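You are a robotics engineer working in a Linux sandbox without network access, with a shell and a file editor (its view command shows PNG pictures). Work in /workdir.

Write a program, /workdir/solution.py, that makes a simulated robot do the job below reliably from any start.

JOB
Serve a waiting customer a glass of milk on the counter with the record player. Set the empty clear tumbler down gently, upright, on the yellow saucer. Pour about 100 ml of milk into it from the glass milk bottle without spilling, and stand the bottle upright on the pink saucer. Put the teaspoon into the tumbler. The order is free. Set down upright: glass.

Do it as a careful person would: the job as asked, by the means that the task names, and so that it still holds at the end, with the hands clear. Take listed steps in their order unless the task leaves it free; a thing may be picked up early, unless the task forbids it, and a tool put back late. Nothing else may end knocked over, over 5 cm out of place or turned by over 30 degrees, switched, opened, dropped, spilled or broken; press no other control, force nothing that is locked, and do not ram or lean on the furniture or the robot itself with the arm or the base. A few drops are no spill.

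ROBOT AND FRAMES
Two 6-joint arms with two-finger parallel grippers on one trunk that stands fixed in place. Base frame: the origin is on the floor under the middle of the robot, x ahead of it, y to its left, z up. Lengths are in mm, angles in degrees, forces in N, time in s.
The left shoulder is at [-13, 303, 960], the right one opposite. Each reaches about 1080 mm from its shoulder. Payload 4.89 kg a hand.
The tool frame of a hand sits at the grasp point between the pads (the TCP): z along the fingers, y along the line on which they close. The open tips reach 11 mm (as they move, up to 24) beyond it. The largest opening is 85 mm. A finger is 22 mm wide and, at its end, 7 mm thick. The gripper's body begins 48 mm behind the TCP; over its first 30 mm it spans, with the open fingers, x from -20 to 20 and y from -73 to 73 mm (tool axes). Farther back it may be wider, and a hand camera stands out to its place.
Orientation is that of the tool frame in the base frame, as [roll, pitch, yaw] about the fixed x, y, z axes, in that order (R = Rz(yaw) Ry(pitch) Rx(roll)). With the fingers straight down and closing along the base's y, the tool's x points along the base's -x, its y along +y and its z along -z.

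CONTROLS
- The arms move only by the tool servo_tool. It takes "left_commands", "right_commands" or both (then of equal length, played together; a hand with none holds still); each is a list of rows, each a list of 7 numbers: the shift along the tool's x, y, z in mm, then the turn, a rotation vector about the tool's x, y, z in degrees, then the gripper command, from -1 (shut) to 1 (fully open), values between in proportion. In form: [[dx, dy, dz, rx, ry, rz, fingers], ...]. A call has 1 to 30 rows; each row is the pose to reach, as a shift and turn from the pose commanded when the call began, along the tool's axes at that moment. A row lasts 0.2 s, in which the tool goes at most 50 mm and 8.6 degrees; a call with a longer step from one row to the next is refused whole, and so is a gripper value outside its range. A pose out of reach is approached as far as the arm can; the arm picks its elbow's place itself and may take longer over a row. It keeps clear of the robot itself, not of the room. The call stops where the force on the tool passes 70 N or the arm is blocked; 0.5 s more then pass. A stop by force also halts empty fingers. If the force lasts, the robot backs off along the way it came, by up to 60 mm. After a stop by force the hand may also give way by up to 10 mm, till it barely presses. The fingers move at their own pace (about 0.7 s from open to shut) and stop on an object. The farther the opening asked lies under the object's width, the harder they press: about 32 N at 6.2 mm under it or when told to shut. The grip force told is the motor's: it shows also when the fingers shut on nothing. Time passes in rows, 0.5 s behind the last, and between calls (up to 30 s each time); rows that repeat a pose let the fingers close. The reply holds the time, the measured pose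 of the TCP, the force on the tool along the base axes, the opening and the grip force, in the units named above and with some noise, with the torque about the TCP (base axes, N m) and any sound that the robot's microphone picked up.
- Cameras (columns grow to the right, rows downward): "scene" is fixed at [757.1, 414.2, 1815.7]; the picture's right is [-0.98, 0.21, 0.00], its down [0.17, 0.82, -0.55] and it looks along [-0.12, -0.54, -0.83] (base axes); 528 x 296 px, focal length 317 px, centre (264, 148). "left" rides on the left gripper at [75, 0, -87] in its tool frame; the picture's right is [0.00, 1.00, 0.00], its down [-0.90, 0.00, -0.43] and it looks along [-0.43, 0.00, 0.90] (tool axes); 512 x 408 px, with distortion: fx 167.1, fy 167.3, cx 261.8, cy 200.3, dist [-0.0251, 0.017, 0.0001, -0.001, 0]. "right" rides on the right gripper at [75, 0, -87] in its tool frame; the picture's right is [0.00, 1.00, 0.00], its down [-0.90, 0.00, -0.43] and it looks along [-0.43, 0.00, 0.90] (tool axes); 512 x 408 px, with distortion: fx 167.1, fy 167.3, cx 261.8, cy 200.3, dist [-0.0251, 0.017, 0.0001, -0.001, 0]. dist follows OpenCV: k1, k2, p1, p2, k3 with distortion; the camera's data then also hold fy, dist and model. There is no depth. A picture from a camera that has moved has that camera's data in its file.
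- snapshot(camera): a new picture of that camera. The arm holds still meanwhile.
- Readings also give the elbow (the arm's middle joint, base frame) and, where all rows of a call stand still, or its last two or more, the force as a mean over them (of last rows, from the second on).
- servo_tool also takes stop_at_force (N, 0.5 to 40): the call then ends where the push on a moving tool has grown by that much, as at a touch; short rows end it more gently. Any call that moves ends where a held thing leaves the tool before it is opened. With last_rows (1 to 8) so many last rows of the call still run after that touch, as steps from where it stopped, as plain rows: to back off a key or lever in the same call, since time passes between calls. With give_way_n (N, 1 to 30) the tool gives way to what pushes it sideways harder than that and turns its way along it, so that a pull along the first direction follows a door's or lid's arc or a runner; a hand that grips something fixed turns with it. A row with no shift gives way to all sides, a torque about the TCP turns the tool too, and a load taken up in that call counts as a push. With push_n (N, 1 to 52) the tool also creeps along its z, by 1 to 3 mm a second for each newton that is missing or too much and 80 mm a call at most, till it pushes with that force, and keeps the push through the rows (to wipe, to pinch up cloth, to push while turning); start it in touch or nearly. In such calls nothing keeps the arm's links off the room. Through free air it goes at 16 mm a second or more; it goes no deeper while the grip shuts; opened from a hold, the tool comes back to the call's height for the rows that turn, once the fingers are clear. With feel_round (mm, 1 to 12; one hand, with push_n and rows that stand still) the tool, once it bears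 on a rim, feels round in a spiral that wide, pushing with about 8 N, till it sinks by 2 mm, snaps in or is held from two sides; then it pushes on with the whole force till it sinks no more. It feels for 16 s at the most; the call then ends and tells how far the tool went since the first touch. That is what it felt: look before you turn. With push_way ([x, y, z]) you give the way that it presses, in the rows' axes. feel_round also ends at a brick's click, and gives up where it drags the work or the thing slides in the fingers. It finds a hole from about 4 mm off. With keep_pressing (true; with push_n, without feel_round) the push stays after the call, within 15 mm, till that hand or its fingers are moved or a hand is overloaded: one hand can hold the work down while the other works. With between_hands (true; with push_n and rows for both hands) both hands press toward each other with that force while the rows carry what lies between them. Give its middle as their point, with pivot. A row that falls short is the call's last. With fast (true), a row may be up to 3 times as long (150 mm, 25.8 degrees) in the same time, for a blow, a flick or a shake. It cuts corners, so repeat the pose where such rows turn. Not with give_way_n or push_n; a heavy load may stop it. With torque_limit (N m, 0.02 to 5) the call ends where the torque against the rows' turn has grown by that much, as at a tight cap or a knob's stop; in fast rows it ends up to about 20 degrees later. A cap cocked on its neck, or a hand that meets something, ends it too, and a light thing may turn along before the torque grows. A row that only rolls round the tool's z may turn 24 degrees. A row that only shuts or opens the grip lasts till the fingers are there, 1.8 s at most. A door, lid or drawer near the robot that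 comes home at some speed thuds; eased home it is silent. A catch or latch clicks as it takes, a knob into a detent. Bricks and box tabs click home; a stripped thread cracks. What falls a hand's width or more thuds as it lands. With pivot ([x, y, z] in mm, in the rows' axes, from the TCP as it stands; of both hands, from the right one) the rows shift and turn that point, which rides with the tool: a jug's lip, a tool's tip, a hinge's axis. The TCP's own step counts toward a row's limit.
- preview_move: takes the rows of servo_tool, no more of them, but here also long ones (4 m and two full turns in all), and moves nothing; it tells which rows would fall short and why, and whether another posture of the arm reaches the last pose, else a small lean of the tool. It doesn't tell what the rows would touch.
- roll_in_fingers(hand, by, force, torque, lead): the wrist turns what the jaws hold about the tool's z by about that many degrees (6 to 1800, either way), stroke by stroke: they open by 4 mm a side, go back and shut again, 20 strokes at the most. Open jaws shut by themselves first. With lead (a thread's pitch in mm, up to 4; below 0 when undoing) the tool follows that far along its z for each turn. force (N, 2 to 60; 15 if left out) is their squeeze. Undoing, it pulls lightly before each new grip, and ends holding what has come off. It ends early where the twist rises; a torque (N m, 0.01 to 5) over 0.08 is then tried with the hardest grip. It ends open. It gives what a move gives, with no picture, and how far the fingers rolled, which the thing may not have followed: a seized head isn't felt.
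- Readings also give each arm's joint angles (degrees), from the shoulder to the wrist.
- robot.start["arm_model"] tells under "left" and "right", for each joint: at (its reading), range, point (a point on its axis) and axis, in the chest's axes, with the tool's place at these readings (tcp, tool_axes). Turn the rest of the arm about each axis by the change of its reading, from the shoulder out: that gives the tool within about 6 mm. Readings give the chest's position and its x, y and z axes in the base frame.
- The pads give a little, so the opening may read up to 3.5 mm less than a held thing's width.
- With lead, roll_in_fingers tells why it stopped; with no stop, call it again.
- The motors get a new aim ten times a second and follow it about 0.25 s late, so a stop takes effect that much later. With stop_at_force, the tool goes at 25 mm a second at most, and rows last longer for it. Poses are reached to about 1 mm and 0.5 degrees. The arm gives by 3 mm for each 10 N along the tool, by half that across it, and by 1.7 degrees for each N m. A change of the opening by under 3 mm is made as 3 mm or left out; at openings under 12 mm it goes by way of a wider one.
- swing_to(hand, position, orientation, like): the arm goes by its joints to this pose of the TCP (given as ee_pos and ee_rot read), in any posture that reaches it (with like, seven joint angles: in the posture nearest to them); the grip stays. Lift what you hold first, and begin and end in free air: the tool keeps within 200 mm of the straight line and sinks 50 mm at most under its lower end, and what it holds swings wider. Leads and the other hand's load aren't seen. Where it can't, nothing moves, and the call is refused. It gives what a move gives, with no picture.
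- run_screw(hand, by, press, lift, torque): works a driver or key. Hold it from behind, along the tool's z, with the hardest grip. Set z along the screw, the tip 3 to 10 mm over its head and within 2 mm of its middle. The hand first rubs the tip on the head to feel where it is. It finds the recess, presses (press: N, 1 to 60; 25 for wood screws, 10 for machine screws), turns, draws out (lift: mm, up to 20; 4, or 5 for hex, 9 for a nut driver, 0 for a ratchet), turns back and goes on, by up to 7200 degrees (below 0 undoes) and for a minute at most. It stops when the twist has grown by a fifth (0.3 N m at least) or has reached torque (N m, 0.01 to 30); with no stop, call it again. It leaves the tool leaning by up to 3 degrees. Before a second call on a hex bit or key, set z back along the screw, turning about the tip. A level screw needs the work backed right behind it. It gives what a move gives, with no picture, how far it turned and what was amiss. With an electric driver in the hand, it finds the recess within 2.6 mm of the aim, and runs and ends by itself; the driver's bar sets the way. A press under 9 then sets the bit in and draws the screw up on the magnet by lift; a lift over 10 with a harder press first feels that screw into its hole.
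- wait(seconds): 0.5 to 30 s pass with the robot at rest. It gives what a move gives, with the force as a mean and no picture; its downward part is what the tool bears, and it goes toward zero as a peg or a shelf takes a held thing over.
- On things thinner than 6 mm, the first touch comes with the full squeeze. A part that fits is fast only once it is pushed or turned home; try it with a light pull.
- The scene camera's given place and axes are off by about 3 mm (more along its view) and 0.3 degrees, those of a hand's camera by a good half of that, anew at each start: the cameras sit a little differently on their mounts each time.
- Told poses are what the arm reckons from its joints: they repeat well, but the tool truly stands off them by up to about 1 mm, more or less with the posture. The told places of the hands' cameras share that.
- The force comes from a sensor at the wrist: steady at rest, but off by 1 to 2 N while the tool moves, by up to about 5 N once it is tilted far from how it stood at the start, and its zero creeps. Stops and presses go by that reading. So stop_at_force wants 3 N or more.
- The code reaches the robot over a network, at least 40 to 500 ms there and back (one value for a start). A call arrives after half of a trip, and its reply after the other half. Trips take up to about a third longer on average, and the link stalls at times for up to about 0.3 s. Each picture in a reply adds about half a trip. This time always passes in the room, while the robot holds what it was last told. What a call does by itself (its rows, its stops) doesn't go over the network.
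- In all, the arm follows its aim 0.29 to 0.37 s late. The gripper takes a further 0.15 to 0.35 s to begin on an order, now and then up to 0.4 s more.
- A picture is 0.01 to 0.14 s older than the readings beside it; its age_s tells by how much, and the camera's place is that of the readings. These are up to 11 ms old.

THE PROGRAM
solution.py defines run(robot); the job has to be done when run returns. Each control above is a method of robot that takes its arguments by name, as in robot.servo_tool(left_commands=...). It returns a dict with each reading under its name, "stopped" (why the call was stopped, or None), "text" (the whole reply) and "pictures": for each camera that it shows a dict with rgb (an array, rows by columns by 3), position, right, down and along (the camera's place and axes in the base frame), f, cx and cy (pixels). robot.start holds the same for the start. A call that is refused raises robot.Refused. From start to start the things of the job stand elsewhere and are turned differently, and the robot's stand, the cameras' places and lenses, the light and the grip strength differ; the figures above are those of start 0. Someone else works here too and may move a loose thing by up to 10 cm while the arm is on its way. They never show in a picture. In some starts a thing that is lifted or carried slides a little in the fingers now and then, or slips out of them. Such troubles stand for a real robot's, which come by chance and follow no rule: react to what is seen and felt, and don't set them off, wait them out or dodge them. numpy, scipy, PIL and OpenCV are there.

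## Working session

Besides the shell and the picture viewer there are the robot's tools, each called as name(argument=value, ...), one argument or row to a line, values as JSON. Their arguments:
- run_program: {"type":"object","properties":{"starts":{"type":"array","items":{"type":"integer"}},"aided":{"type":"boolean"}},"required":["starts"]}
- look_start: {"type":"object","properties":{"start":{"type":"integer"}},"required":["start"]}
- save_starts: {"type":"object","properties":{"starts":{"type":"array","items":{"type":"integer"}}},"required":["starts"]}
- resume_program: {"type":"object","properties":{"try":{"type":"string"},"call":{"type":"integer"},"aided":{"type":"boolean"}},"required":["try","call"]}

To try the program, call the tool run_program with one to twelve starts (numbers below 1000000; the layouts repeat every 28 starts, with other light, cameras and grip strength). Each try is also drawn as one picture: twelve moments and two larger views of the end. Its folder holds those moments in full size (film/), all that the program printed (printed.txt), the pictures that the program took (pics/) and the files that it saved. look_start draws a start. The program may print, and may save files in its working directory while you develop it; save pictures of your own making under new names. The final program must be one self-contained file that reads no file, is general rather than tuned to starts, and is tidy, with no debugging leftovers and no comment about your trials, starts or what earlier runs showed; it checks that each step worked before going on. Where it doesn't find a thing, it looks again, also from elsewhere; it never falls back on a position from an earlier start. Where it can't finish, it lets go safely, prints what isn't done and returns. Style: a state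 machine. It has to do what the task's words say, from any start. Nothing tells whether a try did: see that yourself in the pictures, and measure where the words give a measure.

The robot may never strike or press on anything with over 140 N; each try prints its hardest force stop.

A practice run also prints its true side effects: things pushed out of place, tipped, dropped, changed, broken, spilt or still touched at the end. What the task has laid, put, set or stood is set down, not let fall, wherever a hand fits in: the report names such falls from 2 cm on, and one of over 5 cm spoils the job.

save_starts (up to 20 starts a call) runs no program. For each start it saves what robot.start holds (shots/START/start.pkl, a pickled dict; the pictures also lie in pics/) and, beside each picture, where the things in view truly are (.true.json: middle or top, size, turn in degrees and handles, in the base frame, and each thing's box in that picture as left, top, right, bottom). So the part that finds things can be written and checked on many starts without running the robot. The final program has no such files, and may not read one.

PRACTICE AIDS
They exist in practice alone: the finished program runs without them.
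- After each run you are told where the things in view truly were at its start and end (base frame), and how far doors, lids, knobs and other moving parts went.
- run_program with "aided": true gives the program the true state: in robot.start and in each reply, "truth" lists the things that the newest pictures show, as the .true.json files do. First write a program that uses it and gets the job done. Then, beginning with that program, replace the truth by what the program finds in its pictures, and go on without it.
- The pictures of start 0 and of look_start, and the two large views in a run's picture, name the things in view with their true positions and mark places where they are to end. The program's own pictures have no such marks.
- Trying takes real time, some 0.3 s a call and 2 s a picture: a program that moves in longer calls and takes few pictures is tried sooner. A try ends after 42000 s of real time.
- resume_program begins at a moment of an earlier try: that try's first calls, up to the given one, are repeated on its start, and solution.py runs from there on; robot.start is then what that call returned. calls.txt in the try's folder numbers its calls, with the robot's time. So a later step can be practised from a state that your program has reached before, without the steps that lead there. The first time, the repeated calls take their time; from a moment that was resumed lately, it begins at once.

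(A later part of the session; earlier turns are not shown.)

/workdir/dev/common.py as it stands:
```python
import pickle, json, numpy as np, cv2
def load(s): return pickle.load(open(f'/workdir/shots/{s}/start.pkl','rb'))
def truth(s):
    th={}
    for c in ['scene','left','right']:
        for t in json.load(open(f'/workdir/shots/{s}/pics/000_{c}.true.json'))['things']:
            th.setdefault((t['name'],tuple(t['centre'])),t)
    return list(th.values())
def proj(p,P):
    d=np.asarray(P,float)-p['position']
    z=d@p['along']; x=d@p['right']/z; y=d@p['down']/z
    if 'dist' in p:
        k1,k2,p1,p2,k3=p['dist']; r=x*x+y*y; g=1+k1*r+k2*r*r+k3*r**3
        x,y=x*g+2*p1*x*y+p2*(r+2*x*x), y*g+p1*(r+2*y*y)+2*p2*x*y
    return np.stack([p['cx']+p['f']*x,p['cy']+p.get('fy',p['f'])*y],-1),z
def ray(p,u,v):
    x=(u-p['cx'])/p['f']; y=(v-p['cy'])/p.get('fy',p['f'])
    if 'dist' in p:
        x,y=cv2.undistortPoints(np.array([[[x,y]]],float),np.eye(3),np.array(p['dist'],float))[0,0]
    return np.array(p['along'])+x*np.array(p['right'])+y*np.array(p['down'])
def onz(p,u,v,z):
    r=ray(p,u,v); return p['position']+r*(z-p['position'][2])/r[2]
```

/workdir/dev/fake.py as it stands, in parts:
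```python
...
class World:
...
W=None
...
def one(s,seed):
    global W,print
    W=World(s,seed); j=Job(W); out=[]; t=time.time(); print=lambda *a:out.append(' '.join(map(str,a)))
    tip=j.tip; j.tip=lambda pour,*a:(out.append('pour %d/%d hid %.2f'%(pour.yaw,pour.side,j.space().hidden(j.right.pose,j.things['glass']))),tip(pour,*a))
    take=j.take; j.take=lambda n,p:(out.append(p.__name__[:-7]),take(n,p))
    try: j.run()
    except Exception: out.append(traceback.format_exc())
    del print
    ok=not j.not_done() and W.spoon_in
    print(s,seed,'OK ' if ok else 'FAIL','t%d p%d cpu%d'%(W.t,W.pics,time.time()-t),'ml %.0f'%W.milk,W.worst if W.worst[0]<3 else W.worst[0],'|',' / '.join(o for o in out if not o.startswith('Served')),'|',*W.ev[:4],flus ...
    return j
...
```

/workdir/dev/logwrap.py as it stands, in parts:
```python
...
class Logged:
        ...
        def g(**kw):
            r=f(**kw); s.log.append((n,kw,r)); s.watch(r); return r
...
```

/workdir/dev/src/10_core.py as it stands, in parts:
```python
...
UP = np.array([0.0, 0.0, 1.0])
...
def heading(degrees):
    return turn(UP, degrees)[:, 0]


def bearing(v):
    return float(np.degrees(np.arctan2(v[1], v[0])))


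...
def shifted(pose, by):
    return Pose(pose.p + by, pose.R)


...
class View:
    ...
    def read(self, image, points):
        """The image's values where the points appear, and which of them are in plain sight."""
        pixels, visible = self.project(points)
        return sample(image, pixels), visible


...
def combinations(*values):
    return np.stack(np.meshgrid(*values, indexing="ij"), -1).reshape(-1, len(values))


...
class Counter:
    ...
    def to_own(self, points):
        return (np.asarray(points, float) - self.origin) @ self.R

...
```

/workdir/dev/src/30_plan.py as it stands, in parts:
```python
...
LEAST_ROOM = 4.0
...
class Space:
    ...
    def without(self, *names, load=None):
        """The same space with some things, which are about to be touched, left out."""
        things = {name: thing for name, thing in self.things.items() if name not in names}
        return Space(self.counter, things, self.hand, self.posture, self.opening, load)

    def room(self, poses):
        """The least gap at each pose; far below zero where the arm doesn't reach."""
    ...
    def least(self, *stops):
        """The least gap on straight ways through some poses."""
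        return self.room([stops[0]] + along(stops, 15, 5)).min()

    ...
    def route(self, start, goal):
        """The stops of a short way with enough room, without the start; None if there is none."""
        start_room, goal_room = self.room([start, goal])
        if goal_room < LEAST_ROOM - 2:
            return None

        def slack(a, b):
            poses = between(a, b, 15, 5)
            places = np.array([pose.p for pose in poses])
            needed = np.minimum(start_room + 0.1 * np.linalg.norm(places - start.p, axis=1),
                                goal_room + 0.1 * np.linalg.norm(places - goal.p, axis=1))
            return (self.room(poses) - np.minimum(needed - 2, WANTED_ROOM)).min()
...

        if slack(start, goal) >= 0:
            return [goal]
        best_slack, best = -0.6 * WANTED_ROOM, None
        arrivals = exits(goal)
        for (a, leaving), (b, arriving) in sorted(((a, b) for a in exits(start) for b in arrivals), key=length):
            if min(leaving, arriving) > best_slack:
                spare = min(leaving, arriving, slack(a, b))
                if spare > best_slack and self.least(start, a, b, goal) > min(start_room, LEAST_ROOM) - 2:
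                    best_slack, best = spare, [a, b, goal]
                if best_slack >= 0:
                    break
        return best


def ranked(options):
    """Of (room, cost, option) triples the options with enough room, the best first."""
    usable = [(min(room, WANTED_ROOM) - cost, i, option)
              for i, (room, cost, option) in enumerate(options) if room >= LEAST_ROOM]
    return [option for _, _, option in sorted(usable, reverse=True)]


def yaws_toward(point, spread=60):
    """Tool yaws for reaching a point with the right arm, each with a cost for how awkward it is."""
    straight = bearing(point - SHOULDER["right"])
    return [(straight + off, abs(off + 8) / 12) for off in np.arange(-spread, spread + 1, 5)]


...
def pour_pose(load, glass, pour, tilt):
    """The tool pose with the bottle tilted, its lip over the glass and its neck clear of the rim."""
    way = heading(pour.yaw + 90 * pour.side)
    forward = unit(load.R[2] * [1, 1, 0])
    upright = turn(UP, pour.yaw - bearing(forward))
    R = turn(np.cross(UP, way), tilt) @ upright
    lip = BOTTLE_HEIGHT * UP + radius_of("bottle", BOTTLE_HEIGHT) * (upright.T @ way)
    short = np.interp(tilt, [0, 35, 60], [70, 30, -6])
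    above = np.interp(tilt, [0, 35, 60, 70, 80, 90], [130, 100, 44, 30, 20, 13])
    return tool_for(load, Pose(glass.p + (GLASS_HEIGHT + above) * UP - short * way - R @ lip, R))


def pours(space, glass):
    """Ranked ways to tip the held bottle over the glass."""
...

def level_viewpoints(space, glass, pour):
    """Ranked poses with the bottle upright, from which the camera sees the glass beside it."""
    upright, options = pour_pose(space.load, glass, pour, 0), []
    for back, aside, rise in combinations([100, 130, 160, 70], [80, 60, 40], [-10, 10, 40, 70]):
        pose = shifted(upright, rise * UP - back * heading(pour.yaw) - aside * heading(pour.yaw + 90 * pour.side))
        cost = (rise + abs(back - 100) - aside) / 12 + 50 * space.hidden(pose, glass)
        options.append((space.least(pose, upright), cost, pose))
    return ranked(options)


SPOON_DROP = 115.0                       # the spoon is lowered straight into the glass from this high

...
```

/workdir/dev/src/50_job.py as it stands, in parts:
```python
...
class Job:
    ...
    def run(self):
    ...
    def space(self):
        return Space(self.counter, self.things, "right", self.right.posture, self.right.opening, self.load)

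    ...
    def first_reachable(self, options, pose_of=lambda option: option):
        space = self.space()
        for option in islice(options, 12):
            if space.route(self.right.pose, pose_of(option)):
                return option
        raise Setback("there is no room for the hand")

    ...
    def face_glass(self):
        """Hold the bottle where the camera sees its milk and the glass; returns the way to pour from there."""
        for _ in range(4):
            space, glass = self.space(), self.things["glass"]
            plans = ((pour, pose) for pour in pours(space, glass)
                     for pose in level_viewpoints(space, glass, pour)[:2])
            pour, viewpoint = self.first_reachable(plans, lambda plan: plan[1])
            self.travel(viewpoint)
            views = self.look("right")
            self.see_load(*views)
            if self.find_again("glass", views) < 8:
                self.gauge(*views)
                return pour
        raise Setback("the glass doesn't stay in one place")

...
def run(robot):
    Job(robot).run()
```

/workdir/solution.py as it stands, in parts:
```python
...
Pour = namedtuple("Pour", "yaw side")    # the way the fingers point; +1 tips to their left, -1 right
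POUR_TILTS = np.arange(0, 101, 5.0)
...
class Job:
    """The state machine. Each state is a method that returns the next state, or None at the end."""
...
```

```bash
cd /workdir/dev; export OMP_NUM_THREADS=1 OPENBLAS_NUM_THREADS=1
cat > ed.py <<'E'
class Ed:
    def __init__(s,p): s.p='/workdir/dev/'+p; s.s=open(s.p).read()
    def rep(s,a,b):
        assert s.s.count(a)==1,(s.s.count(a),a)
        s.s=s.s.replace(a,b); return s
    def span(s,a,b,new):
        i=s.s.index(a); j=s.s.index(b,i) if b else len(s.s); s.s=s.s[:i]+new+s.s[j:]; return s
    def __enter__(s): return s
    def __exit__(s,t,*a):
        if t is None: open(s.p,'w').write(s.s)
E
python - <<'E'
from ed import Ed
with Ed('src/30_plan.py') as e:
    e.rep("[130, 100, 44, 30, 20, 13]","[130, 104, 55, 33, 22, 15]")
    e.span('def level_viewpoints','SPOON_DROP =','''def level_viewpoints(space, glass, pour, most_hidden):
    """Ranked poses with the bottle upright, from which the camera sees the glass beside it."""
    upright, options = pour_pose(space.load, glass, pour, 0), []
    for back, aside, rise in combinations([100, 130, 160, 70], [80, 60, 40], [-10, 10, 40, 70]):
        pose = shifted(upright, rise * UP - back * heading(pour.yaw) - aside * heading(pour.yaw + 90 * pour.side))
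        hidden = space.hidden(pose, glass)
        if hidden <= most_hidden:
            options.append((space.least(pose, upright), (rise + abs(back - 100) - aside) / 12 + 50 * hidden, pose))
    return ranked(options)


def pour_plans(space, glass):
    """Ways to pour, each with a viewpoint; those with a clear view of the glass come first."""
    ways = pours(space, glass)
    return ((pour, pose) for most_hidden in (0.1, 1.0) for pour in ways
            for pose in level_viewpoints(space, glass, pour, most_hidden)[:2])


''')
    e.rep('''        start_room, goal_room = self.room([start, goal])
''','''        start_room, goal_room = np.maximum(self.room([start, goal]), -30)
''')
    e.rep('''                if spare > best_slack and self.least(start, a, b, goal) > min(start_room, LEAST_ROOM) - 2:
''','''                if spare > best_slack and self.least(a, b, goal) > min(start_room, LEAST_ROOM) - 2:
''')
with Ed('src/50_job.py') as e:
    e.rep('''            space, glass = self.space(), self.things["glass"]
            plans = ((pour, pose) for pour in pours(space, glass)
                     for pose in level_viewpoints(space, glass, pour)[:2])
            pour, viewpoint = self.first_reachable(plans, lambda plan: plan[1])
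''','''            plans = pour_plans(self.space(), self.things["glass"])
            pour, viewpoint = self.first_reachable(plans, lambda plan: plan[1])
''')
with Ed('fake.py') as e:
    e.rep('''    try: j.run()''','''    fa=j.find_again; j.find_again=lambda n,v:(out.append('sp hid %.2f'%j.space().hidden(j.right.pose,j.things['glass'])) if j.load and j.load.name=='spoon' and j.space().hidden(j.right.pose,j.things['glass'])>.1 else 0,fa(n,v))[1]
    try: j.run()''')
E
(timeout 570 python fake.py "[0,1,2]" "range(0,14)" > f1.txt 2>&1 & timeout 570 python fake.py "[0,1,2]" "range(14,28)" > f2.txt 2>&1; wait); cat f1.txt f2.txt | grep -v -E "OK .* [0-9.]+ \| glass / body / pour [-0-9/]+ hid 0.0. / spoon \|( moved [a-z ]+\[[^]]*\])?$" | cut -c1-400; cat f1.txt f2.txt | wc -l
```

```text
3 0 OK  t158 p29 cpu2 ml 98 26.0 | glass / body / pour 19/1 hid 0.08 / spoon | UNREACHABLE ['<lambda>', 'take', 'feel_toward', '<genexpr>'] UNREACHABLE ['take_bottle', '<lambda>', 'take', 'set_opening']
8 0 OK  t180 p37 cpu4 ml 98 7.8 | glass / neck / body / pour 12/1 hid 0.08 / spoon |
0 1 OK  t218 p41 cpu5 ml 98 (np.float64(-12.5), "['carry_over', 'travel', 'move']") | glass / body / pour 23/1 hid 0.00 / pour: the bottle has slid in the fingers / body / pour 23/1 hid 0.00 / spoon | moved glass [-99.8  -1.2] slide bottle [18.7  0.  -1.8] in ['tip', 'turn_to', 'move'] slide bottle [37.   0.  -4.3] in ['tip', 'turn_to', 'move']
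2 1 OK  t214 p44 cpu4 ml 98 23.1 | glass / body / take_bottle: there is no room to grasp the bottle / neck / body / pour 17/1 hid 0.00 / spoon | moved bottle [ 77.7 -43.4]
5 1 OK  t158 p30 cpu3 ml 98 22.0 | glass / body / pour 10/-1 hid 0.00 / spoon | slide bottle [19.5  0.   3.3] in ['put_on', 'put_down', 'move']
6 1 OK  t211 p44 cpu4 ml 98 21.6 | glass / body / take_bottle: there is no room to grasp the bottle / neck / body / pour 24/1 hid 0.00 / spoon | moved bottle [ 47.6 -51.4]
8 1 OK  t180 p38 cpu3 ml 98 4.0 | glass / neck / body / pour 12/1 hid 0.04 / spoon |
0 2 OK  t156 p29 cpu3 ml 98 17.4 | glass / body / pour 23/1 hid 0.00 / spoon | slide bottle [ 5.6  0.  -1.3] in ['pour', 'travel', 'move']
2 2 FAIL t167 p81 cpu6 ml 0 25.2 | glass / body / take_bottle: there is no room to grasp the bottle / neck / take_bottle: there is no room to grasp the bottle / neck / take_bottle: there is no room to grasp the bottle / neck / take_bottle: there is no room to grasp the bottle / neck / take_bottle: there is no room to grasp the bottle / neck / take_bottle: there is no room to grasp the bottle / nec
3 2 OK  t165 p34 cpu2 ml 98 13.3 | glass / body / pour 19/1 hid 0.04 / spoon | slide glass [14.5  0.  -1.5] in ['carry_over', 'travel', 'move'] slide glass [19.9  0.  -0.9] in ['put_on', 'put_down', 'move'] UNREACHABLE ['<lambda>', 'take', 'feel_toward', '<genexpr>'] UNREACHABLE ['take_bottle', '<lambda>', 'take', 'set_opening']
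6 2 OK  t204 p40 cpu3 ml 98 4.8 | glass / body / pour: the bottle has slid in the fingers / body / pour 24/1 hid 0.00 / spoon | moved glass [-5.9 84. ] slide bottle [16.9  0.  -0.7] in ['face_glass', 'travel', 'move']
8 2 OK  t180 p38 cpu4 ml 98 4.8 | glass / neck / body / pour 12/1 hid 0.08 / spoon |
9 2 FAIL t607 p121 cpu12 ml 0 22.3 | glass / body / pour 27/1 hid 0.17 / pour: the bottle has slid in the fingers / body / pour: there is no room for the hand / body / pour: there is no room for the hand / body / pour: there is no room for the hand / body / pour: there is no room for the hand / body / pour: there is no room for the hand / body / pour: there is no room for the hand / body / pour: t
10 2 OK  t156 p32 cpu2 ml 98 5.0 | glass / body / pour 19/1 hid 0.00 / spoon | slide bottle [30.  0.  0.] in ['carry_over', 'travel', 'move']
12 2 OK  t446 p85 cpu7 ml 98 (np.float64(-22.3), "['line_up', 'travel', 'move']") | glass / body / pour: there is no room for the hand / body / pour: there is no room for the hand / body / pour: there is no room for the hand / body / pour: there is no room for the hand / body / pour: there is no room for the hand / body / pour: there is no room for the hand / body / pour 11/1 hid 0.00 / spoon | mo
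13 2 OK  t155 p32 cpu2 ml 98 (np.float64(-0.9), "['carry_over', 'travel', 'move']") | glass / body / pour 16/1 hid 0.00 / spoon | slide bottle [19.   0.  -3.9] in ['tip', 'turn_to', 'move'] slide bottle [34.   0.   4.3] in ['carry_over', 'travel', 'move']
18 0 OK  t498 p92 cpu9 ml 98 21.5 | glass / body / pour: there is no room for the hand / body / pour: there is no room for the hand / body / pour: there is no room for the hand / body / pour: there is no room for the hand / body / pour: there is no room for the hand / body / pour: there is no room for the hand / body / pour: there is no room for the hand / body / pour 15/1 hid 0.00 / spoon |
18 1 OK  t594 p110 cpu10 ml 98 22.0 | glass / body / pour: there is no room for the hand / body / pour: there is no room for the hand / body / pour: there is no room for the hand / body / pour: there is no room for the hand / body / pour: there is no room for the hand / body / pour: there is no room for the hand / body / pour: there is no room for the hand / body / pour: there is no room for the h
23 1 OK  t257 p50 cpu4 ml 98 (np.float64(1.3), "['face_glass', 'travel', 'move']") | glass / body / pour: the bottle has slid in the fingers / body / pour: the bottle has slid in the fingers / body / pour 25/1 hid 0.00 / spoon | moved spoon [ -3.2 -84.3] slide bottle [21.9  0.  -2.2] in ['face_glass', 'travel', 'move'] slide bottle [15.6  0.   2.2] in ['face_glass', 'travel', 'move']
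26 1 OK  t212 p40 cpu3 ml 98 9.7 | glass / body / pour 15/1 hid 0.00 / pour: the bottle has slid in the fingers / body / pour 15/1 hid 0.00 / spoon | slide bottle [ 7.8  0.  -2.6] in ['face_glass', 'travel', 'move'] slide bottle [17.4  0.  -0.4] in ['tip', 'turn_to', 'move']
14 2 OK  t182 p39 cpu3 ml 98 22.0 | neck / glass / body / pour 22/1 hid 0.00 / spoon | moved glass [ 11.3 -92.8]
16 2 OK  t204 p39 cpu3 ml 98 14.9 | glass / body / pour: the bottle has slid in the fingers / body / pour 12/1 hid 0.04 / spoon | slide bottle [11.8  0.  -4.2] in ['face_glass', 'travel', 'move'] slide bottle [0.  0.  0.6] in ['<lambda>', 'take', 'move']
18 2 OK  t187 p43 cpu3 ml 98 6.1 | glass / neck / body / pour 12/1 hid 0.04 / spoon | moved yellow saucer [ 64.2 -19.1]
20 2 OK  t158 p30 cpu2 ml 98 (np.float64(-12.9), "['line_up', 'travel', 'move']") | glass / body / pour -12/1 hid 0.04 / spoon | moved bottle [-79.2 -37. ]
23 2 OK  t268 p53 cpu4 ml 98 (np.float64(-3.8), "['face_glass', 'travel', 'move']") | glass / body / pour 25/1 hid 0.00 / pour: the bottle has slid in the fingers / body / pour: the bottle has slid in the fingers / body / pour 25/1 hid 0.00 / spoon | slide bottle [22.2  0.  -1.3] in ['tip', 'turn_to', 'move'] slide bottle [29.7  0.   3. ] in ['face_glass', 'travel', 'move'] moved pink saucer [-9.2
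27 2 OK  t165 p33 cpu2 ml 98 (np.float64(-0.1), "['carry_over', 'travel', 'move']") | glass / body / pour 22/1 hid 0.00 / spoon | slide glass [15.4  0.  -4.2] in ['carry_over', 'travel', 'move'] slide bottle [23.8  0.   0.1] in ['pour', 'travel', 'move'] moved spoon [33.4 84.6]
84
```

```bash
cd /workdir/dev; export OMP_NUM_THREADS=1 OPENBLAS_NUM_THREADS=1
cat > t21.py <<'E'
import fake; from fake import *
for s,seed,skip in ((18,0,0),(9,2,1),(12,2,0)):
    fake.W=W=World(s,seed); j=Job(W); st=j.find_room
    while True:
        if st==j.pour:
            if not skip: break
            skip-=1
        try: st=st()
        except Setback: st=j.recover
    c=j.counter; print(s,W.ev,{k:c.to_own(v.p)[:2] for k,v in j.things.items()},'hand',c.to_own(j.right.pose.p),bearing(j.right.pose.R[:,2]),j.right.pose.R[2,2],j.load.p)
    sp=j.space(); g=j.things['glass']; print('start room',sp.least(j.right.pose),len(pours(sp,g)))
    for yaw,_ in yaws_toward(g.p)[6:18:3]:
      for side in (1,-1):
        ps=[pour_pose(sp.load,g,Pour(yaw,side),t) for t in POUR_TILTS]; print(round(yaw),side,sp.without('glass',load=sp.load).room(ps).round()[::2],sp.without().room(ps).round()[8:])
    for pour,vp in islice(pour_plans(sp,g),4): print(pour,c.to_own(vp.p),sp.least(vp),sp.route(j.right.pose,vp) is not None)
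E
python t21.py
```

```text
18 [] {'yellow saucer': array([ 193.9, -161. ]), 'pink saucer': array([89. , 58.9]), 'spoon': array([ 328.6, -346. ]), 'glass': array([ 192.6, -160.2])} hand [ 360.  -178.2 1028. ] 45.101626361353546 -0.1736481776669303 [-98.6  -0.   20. ]
start room 27.267198123360572 0
-5 1 [34. 32. 32. 37. 42. 45. 50. 47. 49. 53. 65.] [20. 14.  9.  6.  3.  6.  9. 12. 15. 17. 19. 20. 22.]
-5 -1 [26. 20. 19. 23. 26. 26. 30. 34. 49. 48. 32.] [20. 14.  9.  6.  3.  6.  9. 12. 15. 17. 19. 20. 22.]
10 1 [34. 31. 29. 32. 35. 37. 41. 47. 49. 53. 65.] [20. 14.  9.  6.  3.  6.  9. 12. 15. 17. 19. 20. 22.]
10 -1 [26. 21. 21. 26. 29. 30. 34. 39. 49. 53. 65.] [20. 14.  9.  6.  3.  6.  9. 12. 15. 17. 19. 20. 22.]
25 1 [34. 32. 27. 31. 34. 34. 38. 42. 48. 53. 65.] [20. 14.  9.  6.  3.  6.  9. 12. 15. 17. 19. 20. 22.]
25 -1 [27. 25. 30. 38. 44. 47. 52. 47. 49. 53. 65.] [20. 14.  9.  6.  3.  6.  9. 12. 15. 17. 19. 20. 22.]
40 1 [34. 30. 30. 33. 35. 35. 39. 43. 48. 53. 65.] [20. 14.  9.  6.  3.  6.  9. 12. 15. 17. 19. 20. 22.]
40 -1 [35. 36. 42. 46. 49. 49. 53. 47. 49. 53. 65.] [20. 14.  9.  6.  3.  6.  9. 12. 15. 17. 19. 20. 22.]
9 ['moved bottle [ 56.3 -29.1]', "slide bottle [28.8  0.  -2.2] in ['tip', 'turn_to', 'move']", "slide bottle [ 5.1  0.  -6.3] in ['tip', 'turn_to', 'move']"] {'yellow saucer': array([ 104.1, -236.9]), 'pink saucer': array([119.5,  30.9]), 'spoon': array([  67.8, -485. ]), 'glass': array([ 104.2, -239.7])} hand [ 204.2 -325.7 1030. ] 28.108215346597877 -0.3090169943749475 [-96.   -0.   37.1]
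start room 27.10587523807294 0
-7 1 [35. 34. 27. 26. 24. 25. 29. 26. 30. 40. 61.] [21. 16.  9.  4. -1.  2.  5.  7. 10. 12. 13. 14. 16.]
-7 -1 [36. 34. 42. 46. 49. 49. 53. 49. 49. 52. 63.] [21. 16.  9.  4. -1.  2.  5.  7. 10. 12. 13. 14. 16.]
8 1 [35. 22. 11.  7.  4. 12. 20. 18. 17. 20. 43.] [21. 16.  9.  4. -1.  2.  5.  7. 10. 12. 13. 14. 16.]
8 -1 [36. 34. 42. 46. 49. 49. 53. 49. 49. 52. 63.] [21. 16.  9.  4. -1.  2.  5.  7. 10. 12. 13. 14. 16.]
23 1 [36. 25. 14. 11.  7. 10. 19. 15. 15. 22. 46.] [21. 16.  9.  4. -1.  2.  5.  7. 10. 12. 13. 14. 16.]
23 -1 [36. 34. 42. 46. 49. 49. 53. 49. 49. 52. 63.] [21. 16.  9.  4. -1.  2.  5.  7. 10. 12. 13. 14. 16.]
38 1 [36. 36. 28. 26. 24. 25. 29. 24. 27. 38. 57.] [21. 16.  9.  4. -1.  2.  5.  7. 10. 12. 13. 14. 16.]
38 -1 [36. 34. 42. 46. 49. 49. 53. 50. 49. 52. 63.] [21. 16.  9.  4. -1.  2.  5.  7. 10. 12. 13. 14. 16.]
12 ['moved bottle [-50.6  45.6]'] {'yellow saucer': array([ 194.4, -148.9]), 'pink saucer': array([ 57.8, -97.2]), 'spoon': array([  80.5, -436.9]), 'glass': array([ 196.3, -150.7])} hand [ 350.4 -182.2 1028. ] 46.16865014626724 -0.17364817766693025 [-98.7  -0.   20.7]
start room 27.083756628588276 0
-9 1 [36. 36. 42. 46. 49. 49. 53. 47. 49. 53. 65.] [20. 14.  9.  6.  3.  6.  9. 12. 15. 17. 19. 20. 21.]
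-9 -1 [27. 20. 19. 23. 26. 26. 30. 34. 45. 37. 19.] [20. 14.  9.  6.  3.  6.  9. 12. 15. 17. 19. 20. 21.]
6 1 [36. 36. 42. 46. 49. 49. 53. 47. 49. 53. 65.] [20. 14.  9.  6.  3.  6.  9. 12. 15. 17. 19. 20. 21.]
6 -1 [27. 20. 19. 23. 26. 26. 30. 35. 48. 53. 56.] [20. 14.  9.  6.  3.  6.  9. 12. 15. 17. 19. 20. 21.]
21 1 [36. 36. 42. 46. 49. 49. 53. 47. 49. 53. 65.] [20. 14.  9.  6.  3.  6.  9. 12. 15. 17. 19. 20. 21.]
21 -1 [27. 22. 24. 31. 36. 39. 44. 47. 48. 53. 64.] [20. 14.  9.  6.  3.  6.  9. 12. 15. 17. 19. 20. 21.]
36 1 [36. 36. 42. 46. 49. 49. 53. 48. 49. 53. 65.] [20. 14.  9.  6.  3.  6.  9. 12. 15. 17. 19. 20. 21.]
36 -1 [30. 33. 30. 34. 37. 38. 43. 47. 48. 53. 64.] [20. 14.  9.  6.  3.  6.  9. 12. 15. 17. 19. 20. 21.]
```

```bash
cd /workdir/dev; wc -l src/*.py *.py; cat src/10_core.py
```

```text
   501 src/10_core.py
   103 src/15_things.py
   221 src/20_see.py
   302 src/30_plan.py
    76 src/40_drive.py
   466 src/50_job.py
    34 aid.py
    55 base.py
     7 calls.py
    22 common.py
    57 data.py
    10 ed.py
    20 ex1.py
    42 ex2.py
    96 fake.py
    33 logwrap.py
    10 mont.py
    12 multi.py
    11 ortho.py
    14 rect.py
    14 show.py
     7 snaps.py
    10 summ.py
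    22 t1.py
     8 t10.py
    24 t11.py
    31 t12.py
    12 t13.py
    29 t14.py
    24 t15.py
    23 t16.py
    15 t17.py
    13 t18.py
    17 t19.py
     8 t2.py
    28 t20.py
    15 t21.py
     8 t22.py
    13 t3.py
    14 t4.py
    11 t5.py
    13 t6.py
    39 t7.py
    18 t8.py
    16 t9.py
    13 t_counter.py
    16 t_held.py
    21 t_near.py
    31 t_plan.py
    11 t_survey.py
     6 t_watch.py
  2622 total
"""Serve a glass of milk: tumbler to the yellow saucer, pour, bottle to the pink saucer, spoon in.

Lengths are in mm, angles in degrees, forces in N. The right arm does the work and the
left one lends its camera. The job is a state machine; see Job at the end of the file.
"""
from collections import namedtuple
from functools import wraps
from itertools import islice

import cv2
import numpy as np
from scipy.spatial.transform import Rotation

UP = np.array([0.0, 0.0, 1.0])
TOP = 900.0                      # height of the counter top


# ---------------------------------------------------------------- geometry

Pose = namedtuple("Pose", "p R")


def unit(v):
    v = np.asarray(v, float)
    return v / np.linalg.norm(v, axis=-1, keepdims=True)


def turn(axis, degrees):
    return Rotation.from_rotvec(unit(axis) * np.radians(degrees)).as_matrix()


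def tipping(a, b):
    """The least turn that takes the unit vector a to b."""
    return turn(np.cross(a, b) + 1e-9, np.degrees(np.arccos(np.clip(np.dot(a, b), -1, 1))))


def heading(degrees):
    return turn(UP, degrees)[:, 0]


def bearing(v):
    return float(np.degrees(np.arctan2(v[1], v[0])))


def at(xy, z):
    return np.array([xy[0], xy[1], z], float)


def apart(a, b):
    """Distance seen from above."""
    return float(np.hypot(a[0] - b[0], a[1] - b[1]))


def aim(yaw, pitch, roll=0.0):
    """Tool axes with the fingers along yaw and pitched down; at roll 0 the camera hangs below."""
    return turn(UP, yaw) @ turn([0, 1, 0], 90 + pitch) @ turn(UP, roll)


def shifted(pose, by):
    return Pose(pose.p + by, pose.R)


def backed(pose, by):
    """The pose drawn back along the fingers."""
    return Pose(pose.p - by * pose.R[:, 2], pose.R)


def between(a, b, step, swing):
    """Poses after a up to b, at most step mm and swing degrees from one another."""
    spin = Rotation.from_matrix(a.R.T @ b.R).as_rotvec()
    count = max(1, np.linalg.norm(b.p - a.p) / step, np.degrees(np.linalg.norm(spin)) / swing)
    shares = np.linspace(0, 1, int(np.ceil(count)) + 1)[1:]
    turns = Rotation.from_rotvec(shares[:, None] * spin).as_matrix()
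    return [Pose(a.p + (b.p - a.p) * s, a.R @ R) for s, R in zip(shares, turns)]


def along(stops, step, swing):
    return [pose for a, b in zip(stops, stops[1:]) for pose in between(a, b, step, swing)]


def ring(radius, count):
    angles = np.arange(count) * 2 * np.pi / count
    return radius * np.stack([np.cos(angles), np.sin(angles), np.zeros(count)], -1)


def grid(xs, ys, z):
    x, y = np.meshgrid(xs, ys, indexing="ij")
    return np.stack([x, y, np.full(x.shape, float(z))], -1)


def chain(start, end, radius, count):
    """Balls (x, y, z, radius) in a row."""
    return np.column_stack([np.linspace(start, end, count), np.full(count, float(radius))])


def free_lengths(eye, rays, balls):
    """How far each ray from a point runs before it passes through a ball."""
    offsets = balls[:, :3] - eye
    ahead = rays @ offsets.T
    hit = (ahead > 0) & ((offsets ** 2).sum(1) - ahead ** 2 < balls[:, 3] ** 2)
    return np.where(hit, ahead, 1e4).min(1)


def carry(balls, p, R):
    """Balls given in a frame, placed at one or many poses of that frame."""
    centres = np.einsum("...ij,kj->...ki", R, balls[:, :3]) + np.asarray(p)[..., None, :]
    radii = np.broadcast_to(balls[:, 3:], centres.shape[:-1] + (1,))
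    return np.concatenate([centres, radii], -1)


# ---------------------------------------------------------------- the arms

SHOULDER = {"right": np.array([60.0, -420.0, 960.0]), "left": np.array([60.0, 420.0, 960.0])}
INWARD = {"right": 1.0, "left": -1.0}
UPPER_ARM, FOREARM, WRIST_ASIDE, WRIST_LINK, TOOL = 425.0, 392.2, 133.8, 100.0, 242.1
JOINT_RANGES = np.array([[-168, 168], [-93, 110], [6, 160], [-63, 270], [-168, 168], [-172, 172]])
WRIST_UNDER, WRIST_OVER = 1, -1  # the two postures: which side of a level hand the wrist is on
FULL_OPENING = 85.0
CAMERA, CAMERA_AXIS = np.array([75.0, 0.0, -87.0]), unit([-0.43, 0.0, 0.9])     # in the tool frame


def solve_arm(hand, p, R, posture):
    """Joint angles for tool poses, whether the arm reaches them, and balls around its links."""
    side, base, z = INWARD[hand], SHOULDER[hand], R[..., 2]
    wrist = p - TOOL * z - base
    pan = np.arctan2(wrist[..., 1], wrist[..., 0]) - np.arcsin(np.clip(
        side * WRIST_ASIDE / np.hypot(wrist[..., 0], wrist[..., 1]), -1, 1))
    out = np.stack([np.cos(pan), np.sin(pan), np.zeros_like(pan)], -1)
    inward = side * np.cross(UP, out)

    def lean(angle):
        return np.sin(angle)[..., None] * out + np.cos(angle)[..., None] * UP

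    def dot(a, b):
        return (a * b).sum(-1)

    bend = posture * np.arccos(np.clip(dot(inward, z), -1, 1))
    link_angle = np.arctan2(posture * dot(z, out), posture * z[..., 2]) - np.pi / 2
    link = lean(link_angle)
    knee = wrist - WRIST_LINK * link
    far, high = dot(knee, out), knee[..., 2]
    elbow = np.arccos(np.clip((far ** 2 + high ** 2 - UPPER_ARM ** 2 - FOREARM ** 2)
                              / (2 * UPPER_ARM * FOREARM), -1, 1))
    lift = np.arctan2(far, high) - np.arctan2(FOREARM * np.sin(elbow),
                                              UPPER_ARM + FOREARM * np.cos(elbow))
    roll = side * np.arctan2(dot(np.cross(-link, R[..., 0]), z), dot(-link, R[..., 0]))
    joints = np.degrees(np.stack([side * pan, lift, elbow, lift + elbow - link_angle + np.pi / 2,
                                  bend, roll], -1))
    joints[..., 3] = (joints[..., 3] + 76) % 360 - 76
    reached = ((joints > JOINT_RANGES[:, 0]) & (joints < JOINT_RANGES[:, 1])).all(-1)
    reached &= np.abs(np.sin(bend)) > 0.35

    upper, lower = UPPER_ARM * lean(lift), FOREARM * lean(lift + elbow)
    parts = [(upper * s + 138 * inward, 60) for s in (0.4, 0.6, 0.8, 1.0)]
    parts += [(upper + s * inward, 64) for s in (0, 70)]
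    parts += [(upper + lower * s + 7 * inward, 44) for s in np.linspace(0.15, 1, 9)]
    parts += [(upper + lower + s * inward, 44) for s in (-25, 45, 90)]
    parts += [(knee + s * link, 44) for s in (-30, 10, 55)]
    balls = np.stack([np.concatenate([base + centre, np.full(pan.shape + (1,), float(radius))], -1)
                      for centre, radius in parts], -2)
    return joints, reached, balls


def finger_tips(opening):
    """How far the finger tips reach beyond the TCP; they advance on their links as they shut."""
    return np.sqrt(57.2 ** 2 - (opening / 2 - 5.5) ** 2) - 32.7


def hand_balls(opening):
    """Balls around the gripper, in the tool frame; the camera's two come last."""
    half, tip = opening / 2, finger_tips(opening)
    parts = [chain([0, 0, -282], [0, 0, -128], 42, 6), chain([0, -22, -100], [0, 22, -100], 26, 3),
             chain([0, -22, -68], [0, 22, -68], 20, 3), chain([-42, -8, -105], [-42, 8, -105], 20, 2)]
    for s in (-1, 1):
        parts += [chain([0, s * (42 + half / 5), tip - 92], [0, s * (half + 16), tip - 66], 16, 2),
                  chain([0, s * 28, -62], [0, s * (half + 6), tip - 48], 19, 2)]
        for x in (-6, 6):
            parts += [chain([x, s * (half + 23), tip - 52], [x, s * (half + 8), tip - 35], 9, 3),
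                      chain([x, s * (half + 3.5), tip - 24], [x, s * (half + 3.5), tip - 5], 5.5, 3)]
    return np.vstack(parts + [[[55, 0, -116, 12], [83, 0, -104, 23]]])


# ---------------------------------------------------------------- pictures

DIRECTIONS = 12


class View:
    """A picture with its camera, and how far each pixel sees before a known blocker."""

    def __init__(self, picture, blockers):
        self.rgb = np.asarray(picture["rgb"], np.float32)
        self.eye = np.array(picture["position"], float)
        self.axes = np.array([picture["right"], picture["down"], picture["along"]], float)
        self.focal = np.array([picture["f"], picture.get("fy", picture["f"])], float)
        self.centre = np.array([picture["cx"], picture["cy"]], float) - 0.5
        self.dist = np.array(picture.get("dist", np.zeros(5)), float)
        self.free = self.sight(blockers)
        self.cache = {}

    def rays(self, pixels):
        flat = ((np.reshape(pixels, (-1, 1, 2)) - self.centre) / self.focal).astype(float)
        flat = cv2.undistortPoints(flat, np.eye(3), self.dist)[:, 0]
        return unit(np.column_stack([flat, np.ones(len(flat))]) @ self.axes)

    def sight(self, blockers):
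        rows, columns = self.rgb.shape[:2]
        pixels = grid(np.arange(1.5, columns, 4), np.arange(1.5, rows, 4), 0)[..., :2]
        free = free_lengths(self.eye, self.rays(pixels), blockers).reshape(pixels.shape[:2])
        free = cv2.erode(free.T.astype(np.float32), np.ones((3, 3)))
        return cv2.resize(free, (columns, rows), interpolation=cv2.INTER_NEAREST)

    def project(self, points):
        """The pixels at which points appear, and which of the points are in plain sight."""
        x, y, z = np.tensordot(self.axes, points - self.eye, (1, -1)).astype(np.float32)
        distance, z = np.sqrt(x * x + y * y + z * z), np.maximum(z, 1e-3)
        x, y = np.clip(x / z, -3, 3), np.clip(y / z, -3, 3)
        k1, k2, p1, p2, k3, fx, fy, cx, cy = map(float, [*self.dist, *self.focal, *self.centre])
        r = x * x + y * y
        gain = 1 + r * (k1 + r * (k2 + r * k3)) + 2 * (p1 * y + p2 * x)
        pixels = np.stack([(x * gain + p2 * r) * fx + cx, (y * gain + p1 * r) * fy + cy], -1)
        return pixels, distance < sample(self.free, pixels, cv2.INTER_NEAREST)

    def read(self, image, points):
        """The image's values where the points appear, and which of them are in plain sight."""
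        pixels, visible = self.project(points)
        return sample(image, pixels), visible


def per_view(function):
    """Work out an image derived from a view only once."""
    @wraps(function)
    def cached(view):
        if function not in view.cache:
            view.cache[function] = function(view)
        return view.cache[function]
    return cached


def sample(image, pixels, way=cv2.INTER_LINEAR):
    flat = np.reshape(pixels, (-1, 2)).astype(np.float32)
    padded = np.pad(flat, ((0, -len(flat) % 1024), (0, 0))).reshape(-1, 1024, 2)
    values = cv2.remap(image, padded, None, way).reshape((-1,) + image.shape[2:])
    return values[:len(flat)].reshape(np.shape(pixels)[:-1] + image.shape[2:])


def blur(image, sigma):
    return cv2.GaussianBlur(image, (0, 0), sigma)


@per_view
def line_maps(view):
    """For each direction across a line, how much each pixel looks like lying on such a line."""
    shade = np.log(view.rgb.mean(2) + 25)
    x, y = np.meshgrid(np.arange(-6, 7), np.arange(-6, 7))
    maps = []
    for angle in np.arange(DIRECTIONS) * np.pi / DIRECTIONS:
        across = (x * np.cos(angle) + y * np.sin(angle)) / 1.1
        bell = np.exp(-across ** 2 / 2 - (y * np.cos(angle) - x * np.sin(angle)) ** 2 / 10)
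        ridge = bell * (across ** 2 - (bell * across ** 2).sum() / bell.sum())
        strength = np.hypot(*(cv2.filter2D(shade, -1, kernel / bell.sum())
                              for kernel in (ridge, 0.7 * bell * across)))
        maps.append(strength / (strength + 0.01 + blur(strength, 2.5)))
    clutter = blur(np.mean(maps, 0), 3)
    return np.vstack([line - clutter for line in maps])


@per_view
def blueness(view):
    """Shade hardly changes this. Glass, milk, steel and pink are bluer than the counter."""
    return np.log(blur(view.rgb, 0.9) + 12) @ np.float32([-0.6, -0.4, 1])


def slope_of(image):
    """The way in which an image's values grow, at about unit length on a clear edge."""
    slope = np.dstack(np.gradient(image)[::-1])
    size = np.linalg.norm(slope, axis=-1)
    return slope / (size + 0.004 + blur(size, 2.5))[..., None]


@per_view
def blue_slope(view):
    return slope_of(blueness(view))


@per_view
def milk_slope(view):
    """Milk is both bluer and brighter than what shows through the glass around it."""
    smooth = blur(cv2.medianBlur(view.rgb, 5), 0.8)
    return (slope_of(np.log(smooth + 12) @ np.float32([-0.5, 0, 1])) + blue_slope(view)) / 2


def trace(view, curves):
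    """The pixels of curves, the directions to their left, and which pixels are in sight."""
    pixels, visible = view.project(curves)
    steps = np.gradient(pixels, axis=1)
    return pixels, steps[..., ::-1] * [1, -1] / (np.linalg.norm(steps, axis=-1)[..., None] + 1e-6), visible


def lines(view, curves):
    """How well a line in the picture follows each curve."""
    pixels, across, visible = trace(view, curves)
    direction = np.round(np.arctan2(across[..., 1], across[..., 0]) / np.pi * DIRECTIONS) % DIRECTIONS
    pixels[..., 1] += direction * len(view.rgb)
    return (sample(line_maps(view), pixels) * visible).mean(1)


def bluer(view, curves):
    """How surely the picture is bluer to the left of each curve than to its right."""
    pixels, across, visible = trace(view, curves)
    return ((sample(blue_slope(view), pixels) * across).sum(-1) * visible).mean(1)


def climb(score, start, steps, rounds=4):
    """The nearby best of a score that rates many parameter sets at once; also that score."""
    stencil = (np.array(list(np.ndindex((3,) * len(start)))) - 1) * steps
    best = np.array(start, float)
    for scale in 0.5 ** np.arange(rounds):
        for _ in range(4):
            scores = score(best + scale * stencil)
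            best = best + scale * stencil[scores.argmax()]
            if scores.argmax() == len(stencil) // 2:
                break
    return best, scores.max()


def best_of(score, candidates, steps, tries=4):
    """Climb from the best few candidates that lie well apart; the best result and its score."""
    scores = np.concatenate([score(part) for part in np.array_split(candidates, len(candidates) // 4000 + 1)])
    results = []
    for _ in range(tries):
        start = candidates[scores.argmax()]
        results.append(climb(score, start, steps))
        scores[(np.abs(candidates - start) <= 4 * np.array(steps)).all(1)] = -np.inf
    return max(results, key=lambda result: result[1])


def combinations(*values):
    return np.stack(np.meshgrid(*values, indexing="ij"), -1).reshape(-1, len(values))


# Edges of the open gripper that its camera sees against a lighter ground: from, to, and outward.
GRIPPER_EDGES = np.array([[[7, 42.6, 9.9], [-7, 42.6, 9.9], [0, -1, 0]],
                          [[-10.4, 42.6, 5], [-10.4, 42.6, -21], [0, -1, 0]],
                          [[8.7, 43.6, 9.9], [8.7, 45.6, 9.9], [0, 0, 1]],
                          [[8.3, 9, -48], [8.3, 14, -48], [0, 0, 0.7]],
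                          [[17, 31.5, -47], [17, 21, -60], [0, -0.6, 0]]])


def camera_shift(view, pose):
    """How far a hand camera sits from its told place, in the tool frame, going by the open fingers."""
    shade = blur(np.log(view.rgb.mean(2) + 15), 0.8)
    edges = np.vstack([GRIPPER_EDGES, GRIPPER_EDGES * [1, -1, 1]])
    points = np.linspace(edges[:, 0], edges[:, 1], 10)

    def contrast(shifts):
        outside, inside = (view.read(shade, pose.p + (points + side * edges[:, 2] - shifts[:, None, None])
                                     @ pose.R.T)[0] for side in (1, -1))
        return np.clip(outside - inside, -0.2, 2).mean((1, 2)) - 0.001 * (shifts ** 2).sum(1)

    return best_of(contrast, combinations(*[np.arange(-6, 6.1, 1)] * 3), [0.5] * 3)[0]


# ---------------------------------------------------------------- the counter

# The counter's own frame: x from its front edge to the wall, y to the left of the tap's middle.
DEPTH, RIGHT_END = 615.0, -905.0
PLAYER = [140, 490, -830, -410, TOP, 961]            # boxes: from and to in x, y and z
TRAY = [195, 375, -80, 80, TOP, 921]
FIXED_BOXES = np.array([
    PLAYER,
    [145, 182, -450, -420, TOP, 990],                # power switch
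    [115, 490, -830, -705, TOP, 1035],               # tone arm and speed dial
    [190, 378, -95, 95, TOP, 923],                   # drip tray with its feet
    [272, 415, -12, 12, 1095, 1168],                 # spout
    [350, DEPTH, 185, 350, TOP, 1080],               # ribbon machine
    [80, DEPTH, 225, 2000, TOP, 965],                # its table, and the things beyond
    [DEPTH - 25, 2000, -2000, 2000, 0, 3000],        # back wall with its rail
    [-150, 2000, -2000, RIGHT_END + 90, 1030, 1400],  # towel rail
    [-250, 2000, -2000, RIGHT_END, 0, 3000],         # side wall
    [335, 2000, -2000, 2000, 1355, 3000],            # shelf
], float)
FIXED_POSTS = np.array([                             # upright cylinders: x, y, radius, from and to in z
    [320, -580, 152, TOP, 977],                      # platter
    [415, 0, 38, TOP, 1202],                         # tap
    [325, 0, 16, 1150, 1300],                        # its handle
], float)
SLAB = np.array([[0, DEPTH, RIGHT_END, 2000, 0, TOP]], float)


def within(points, box, margin=0.0):
    x, y = points[..., 0], points[..., 1]
    return ((x > box[0] - margin) & (x < box[1] + margin)
            & (y > box[2] - margin) & (y < box[3] + margin))


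def box_gaps(balls, boxes):
    middles, halves = (boxes[:, ::2] + boxes[:, 1::2]) / 2, (boxes[:, 1::2] - boxes[:, ::2]) / 2
    over = np.abs(balls[..., None, :3] - middles) - halves
    gaps = np.linalg.norm(np.maximum(over, 0), axis=-1) + np.minimum(over.max(-1), 0)
    return gaps.min(-1) - balls[..., 3]


def post_gaps(balls, posts):
    aside = np.linalg.norm(balls[..., None, :2] - posts[:, :2], axis=-1) - posts[:, 2]
    over = np.maximum(balls[..., None, 2] - posts[:, 4], posts[:, 3] - balls[..., None, 2])
    gaps = np.hypot(np.maximum(aside, 0), np.maximum(over, 0)) + np.minimum(np.maximum(aside, over), 0)
    return gaps.min(-1) - balls[..., 3]


class Counter:
    """Where the counter stands in the base frame."""

    def __init__(self, x, y, yaw):
        self.origin, self.yaw, self.R = np.array([x, y, 0.0]), yaw, turn(UP, yaw)

    def to_base(self, points):
        return np.asarray(points, float) @ self.R.T + self.origin

    def to_own(self, points):
        return (np.asarray(points, float) - self.origin) @ self.R

    def gaps(self, balls):
        """Room between each ball and the furniture."""
        own = np.concatenate([self.to_own(balls[..., :3]), balls[..., 3:]], -1)
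        return np.minimum(box_gaps(own, np.vstack([FIXED_BOXES, SLAB])), post_gaps(own, FIXED_POSTS))

    def bare(self, points, margin):
        """Which points lie over free counter top, a margin from all that is fixed on it."""
        own = self.to_own(points)
        balls = np.concatenate([own[..., :2], np.broadcast_to([TOP + 5, 0], own[..., :2].shape)], -1)
        room = np.minimum(box_gaps(balls, FIXED_BOXES), post_gaps(balls, FIXED_POSTS))
        return (room > margin) & (own[..., 0] > margin)

    def blockers(self):
        """Balls that stand for the tap in pictures."""
        return carry(np.vstack([chain([415, 0, 930], [415, 0, 1175], 42, 9),
                                chain([325, 0, 1160], [325, 0, 1290], 15, 8),
                                chain([285, 0, 1105], [290, 0, 1150], 14, 3),
                                chain([300, 0, 1152], [380, 0, 1152], 14, 5)]), self.origin, self.R)


@per_view
def yellowness(view):
    """+1 where the picture has the counter's yellow, -1 where it is as grey as most of the room."""
    lit = blueness(view)[view.rgb.mean(2) > 0.5 * view.rgb.mean()]
    yellow, grey = np.percentile(lit, [8, 70])
    return np.clip(4 - 8 * (blueness(view) - yellow) / (grey - yellow), -1, 1).astype(np.float32)


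def counter_pattern(step):
    """Levels of points on and about the counter, each with +1 (yellow), -1 (not so) or 0."""
    xs, ys = np.arange(-80 + step / 2, 540, step), np.arange(-800 + step / 2, 200, step)
    flat = grid(xs, ys, TOP)
    front = within(flat, [0, 80, -800, 200]) * 1.0 - within(flat, [-80, 0, -800, 200])
    beside = within(flat, [80, 540, -370, -80]) * 0.5 + within(flat, [195, 375, 80, 160]) * 0.5
    return [(flat, front + beside), (grid(xs, ys, TRAY[5]), within(flat, TRAY) * -1.5),
            (grid(xs, ys, PLAYER[5]), within(flat, PLAYER) * -0.5)]


def find_counter(views):
    """The counter's place, from its front edge, the record player and the drip tray; or None."""
    def seen(points):
        readings = [view.read(yellowness(view), points) for view in views]
        total = sum(np.where(visible, value, 0) for value, visible in readings)
        return (total / np.maximum(sum(visible for _, visible in readings), 1)).astype(np.float32)

    step, best = 20.0, (-np.inf,)
    pattern = counter_pattern(step)
    xs, ys = np.arange(200, 1500, step), np.arange(-1500, 1000, step)
    for yaw in np.arange(-90, 90.1, 3):
        R = turn(UP, yaw)
        fit = sum(cv2.matchTemplate(seen(grid(xs, ys, points[0, 0, 2]) @ R.T),
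                                    weights.astype(np.float32), cv2.TM_CCORR)
                  for points, weights in pattern)
        i, j = np.unravel_index(fit.argmax(), fit.shape)
        origin = R @ at([xs[i], ys[j]] - pattern[0][0][0, 0, :2], 0)
        best = max(best, (fit[i, j], origin[0], origin[1], yaw))
    if best[0] < 0.5 * sum(np.abs(weights).sum() for _, weights in pattern):
        return None
    return refine_counter(views, Counter(*best[1:]), 24, 3)


def refine_counter(views, counter, reach, swing):
    """The counter's place more exactly, from the edges of its front, the tray and the record player."""
    middle = np.array([200.0, -300.0, 0.0])
    tray = [[191, -77, 914], [369, -77, 914], [369, 79, 914], [191, 79, 914], [191, -77, 914]]
    curves = [np.linspace(a, b, 12)[1:-1] for a, b in zip(tray, tray[1:])]
    curves += [np.linspace([4, -800, 882], [4, 400, 882], 40), ring(149.5, 40) + [319.5, -581, 972],
               np.linspace([160, -410.5, 917], [470, -410.5, 917], 20)]

    def score(moves):
        turns = Rotation.from_rotvec(-np.radians(moves[:, 2:]) * UP).as_matrix()
        placed = [counter.to_base((curve - middle) @ turns + middle + (moves * [1, 1, 0])[:, None])
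                  for curve in curves]
        return sum(bluer(view, curve) * np.sqrt(curve.shape[1]) for view in views for curve in placed)

    offsets = np.linspace(-reach, reach, 13)
    (x, y, yaw), _ = best_of(score, combinations(offsets, offsets, np.linspace(-swing, swing, 9)),
                             [reach / 12, reach / 12, swing / 8])
    return Counter(*counter.to_base(middle + [x, y, 0] - turn(UP, yaw) @ middle)[:2], counter.yaw + yaw)
```

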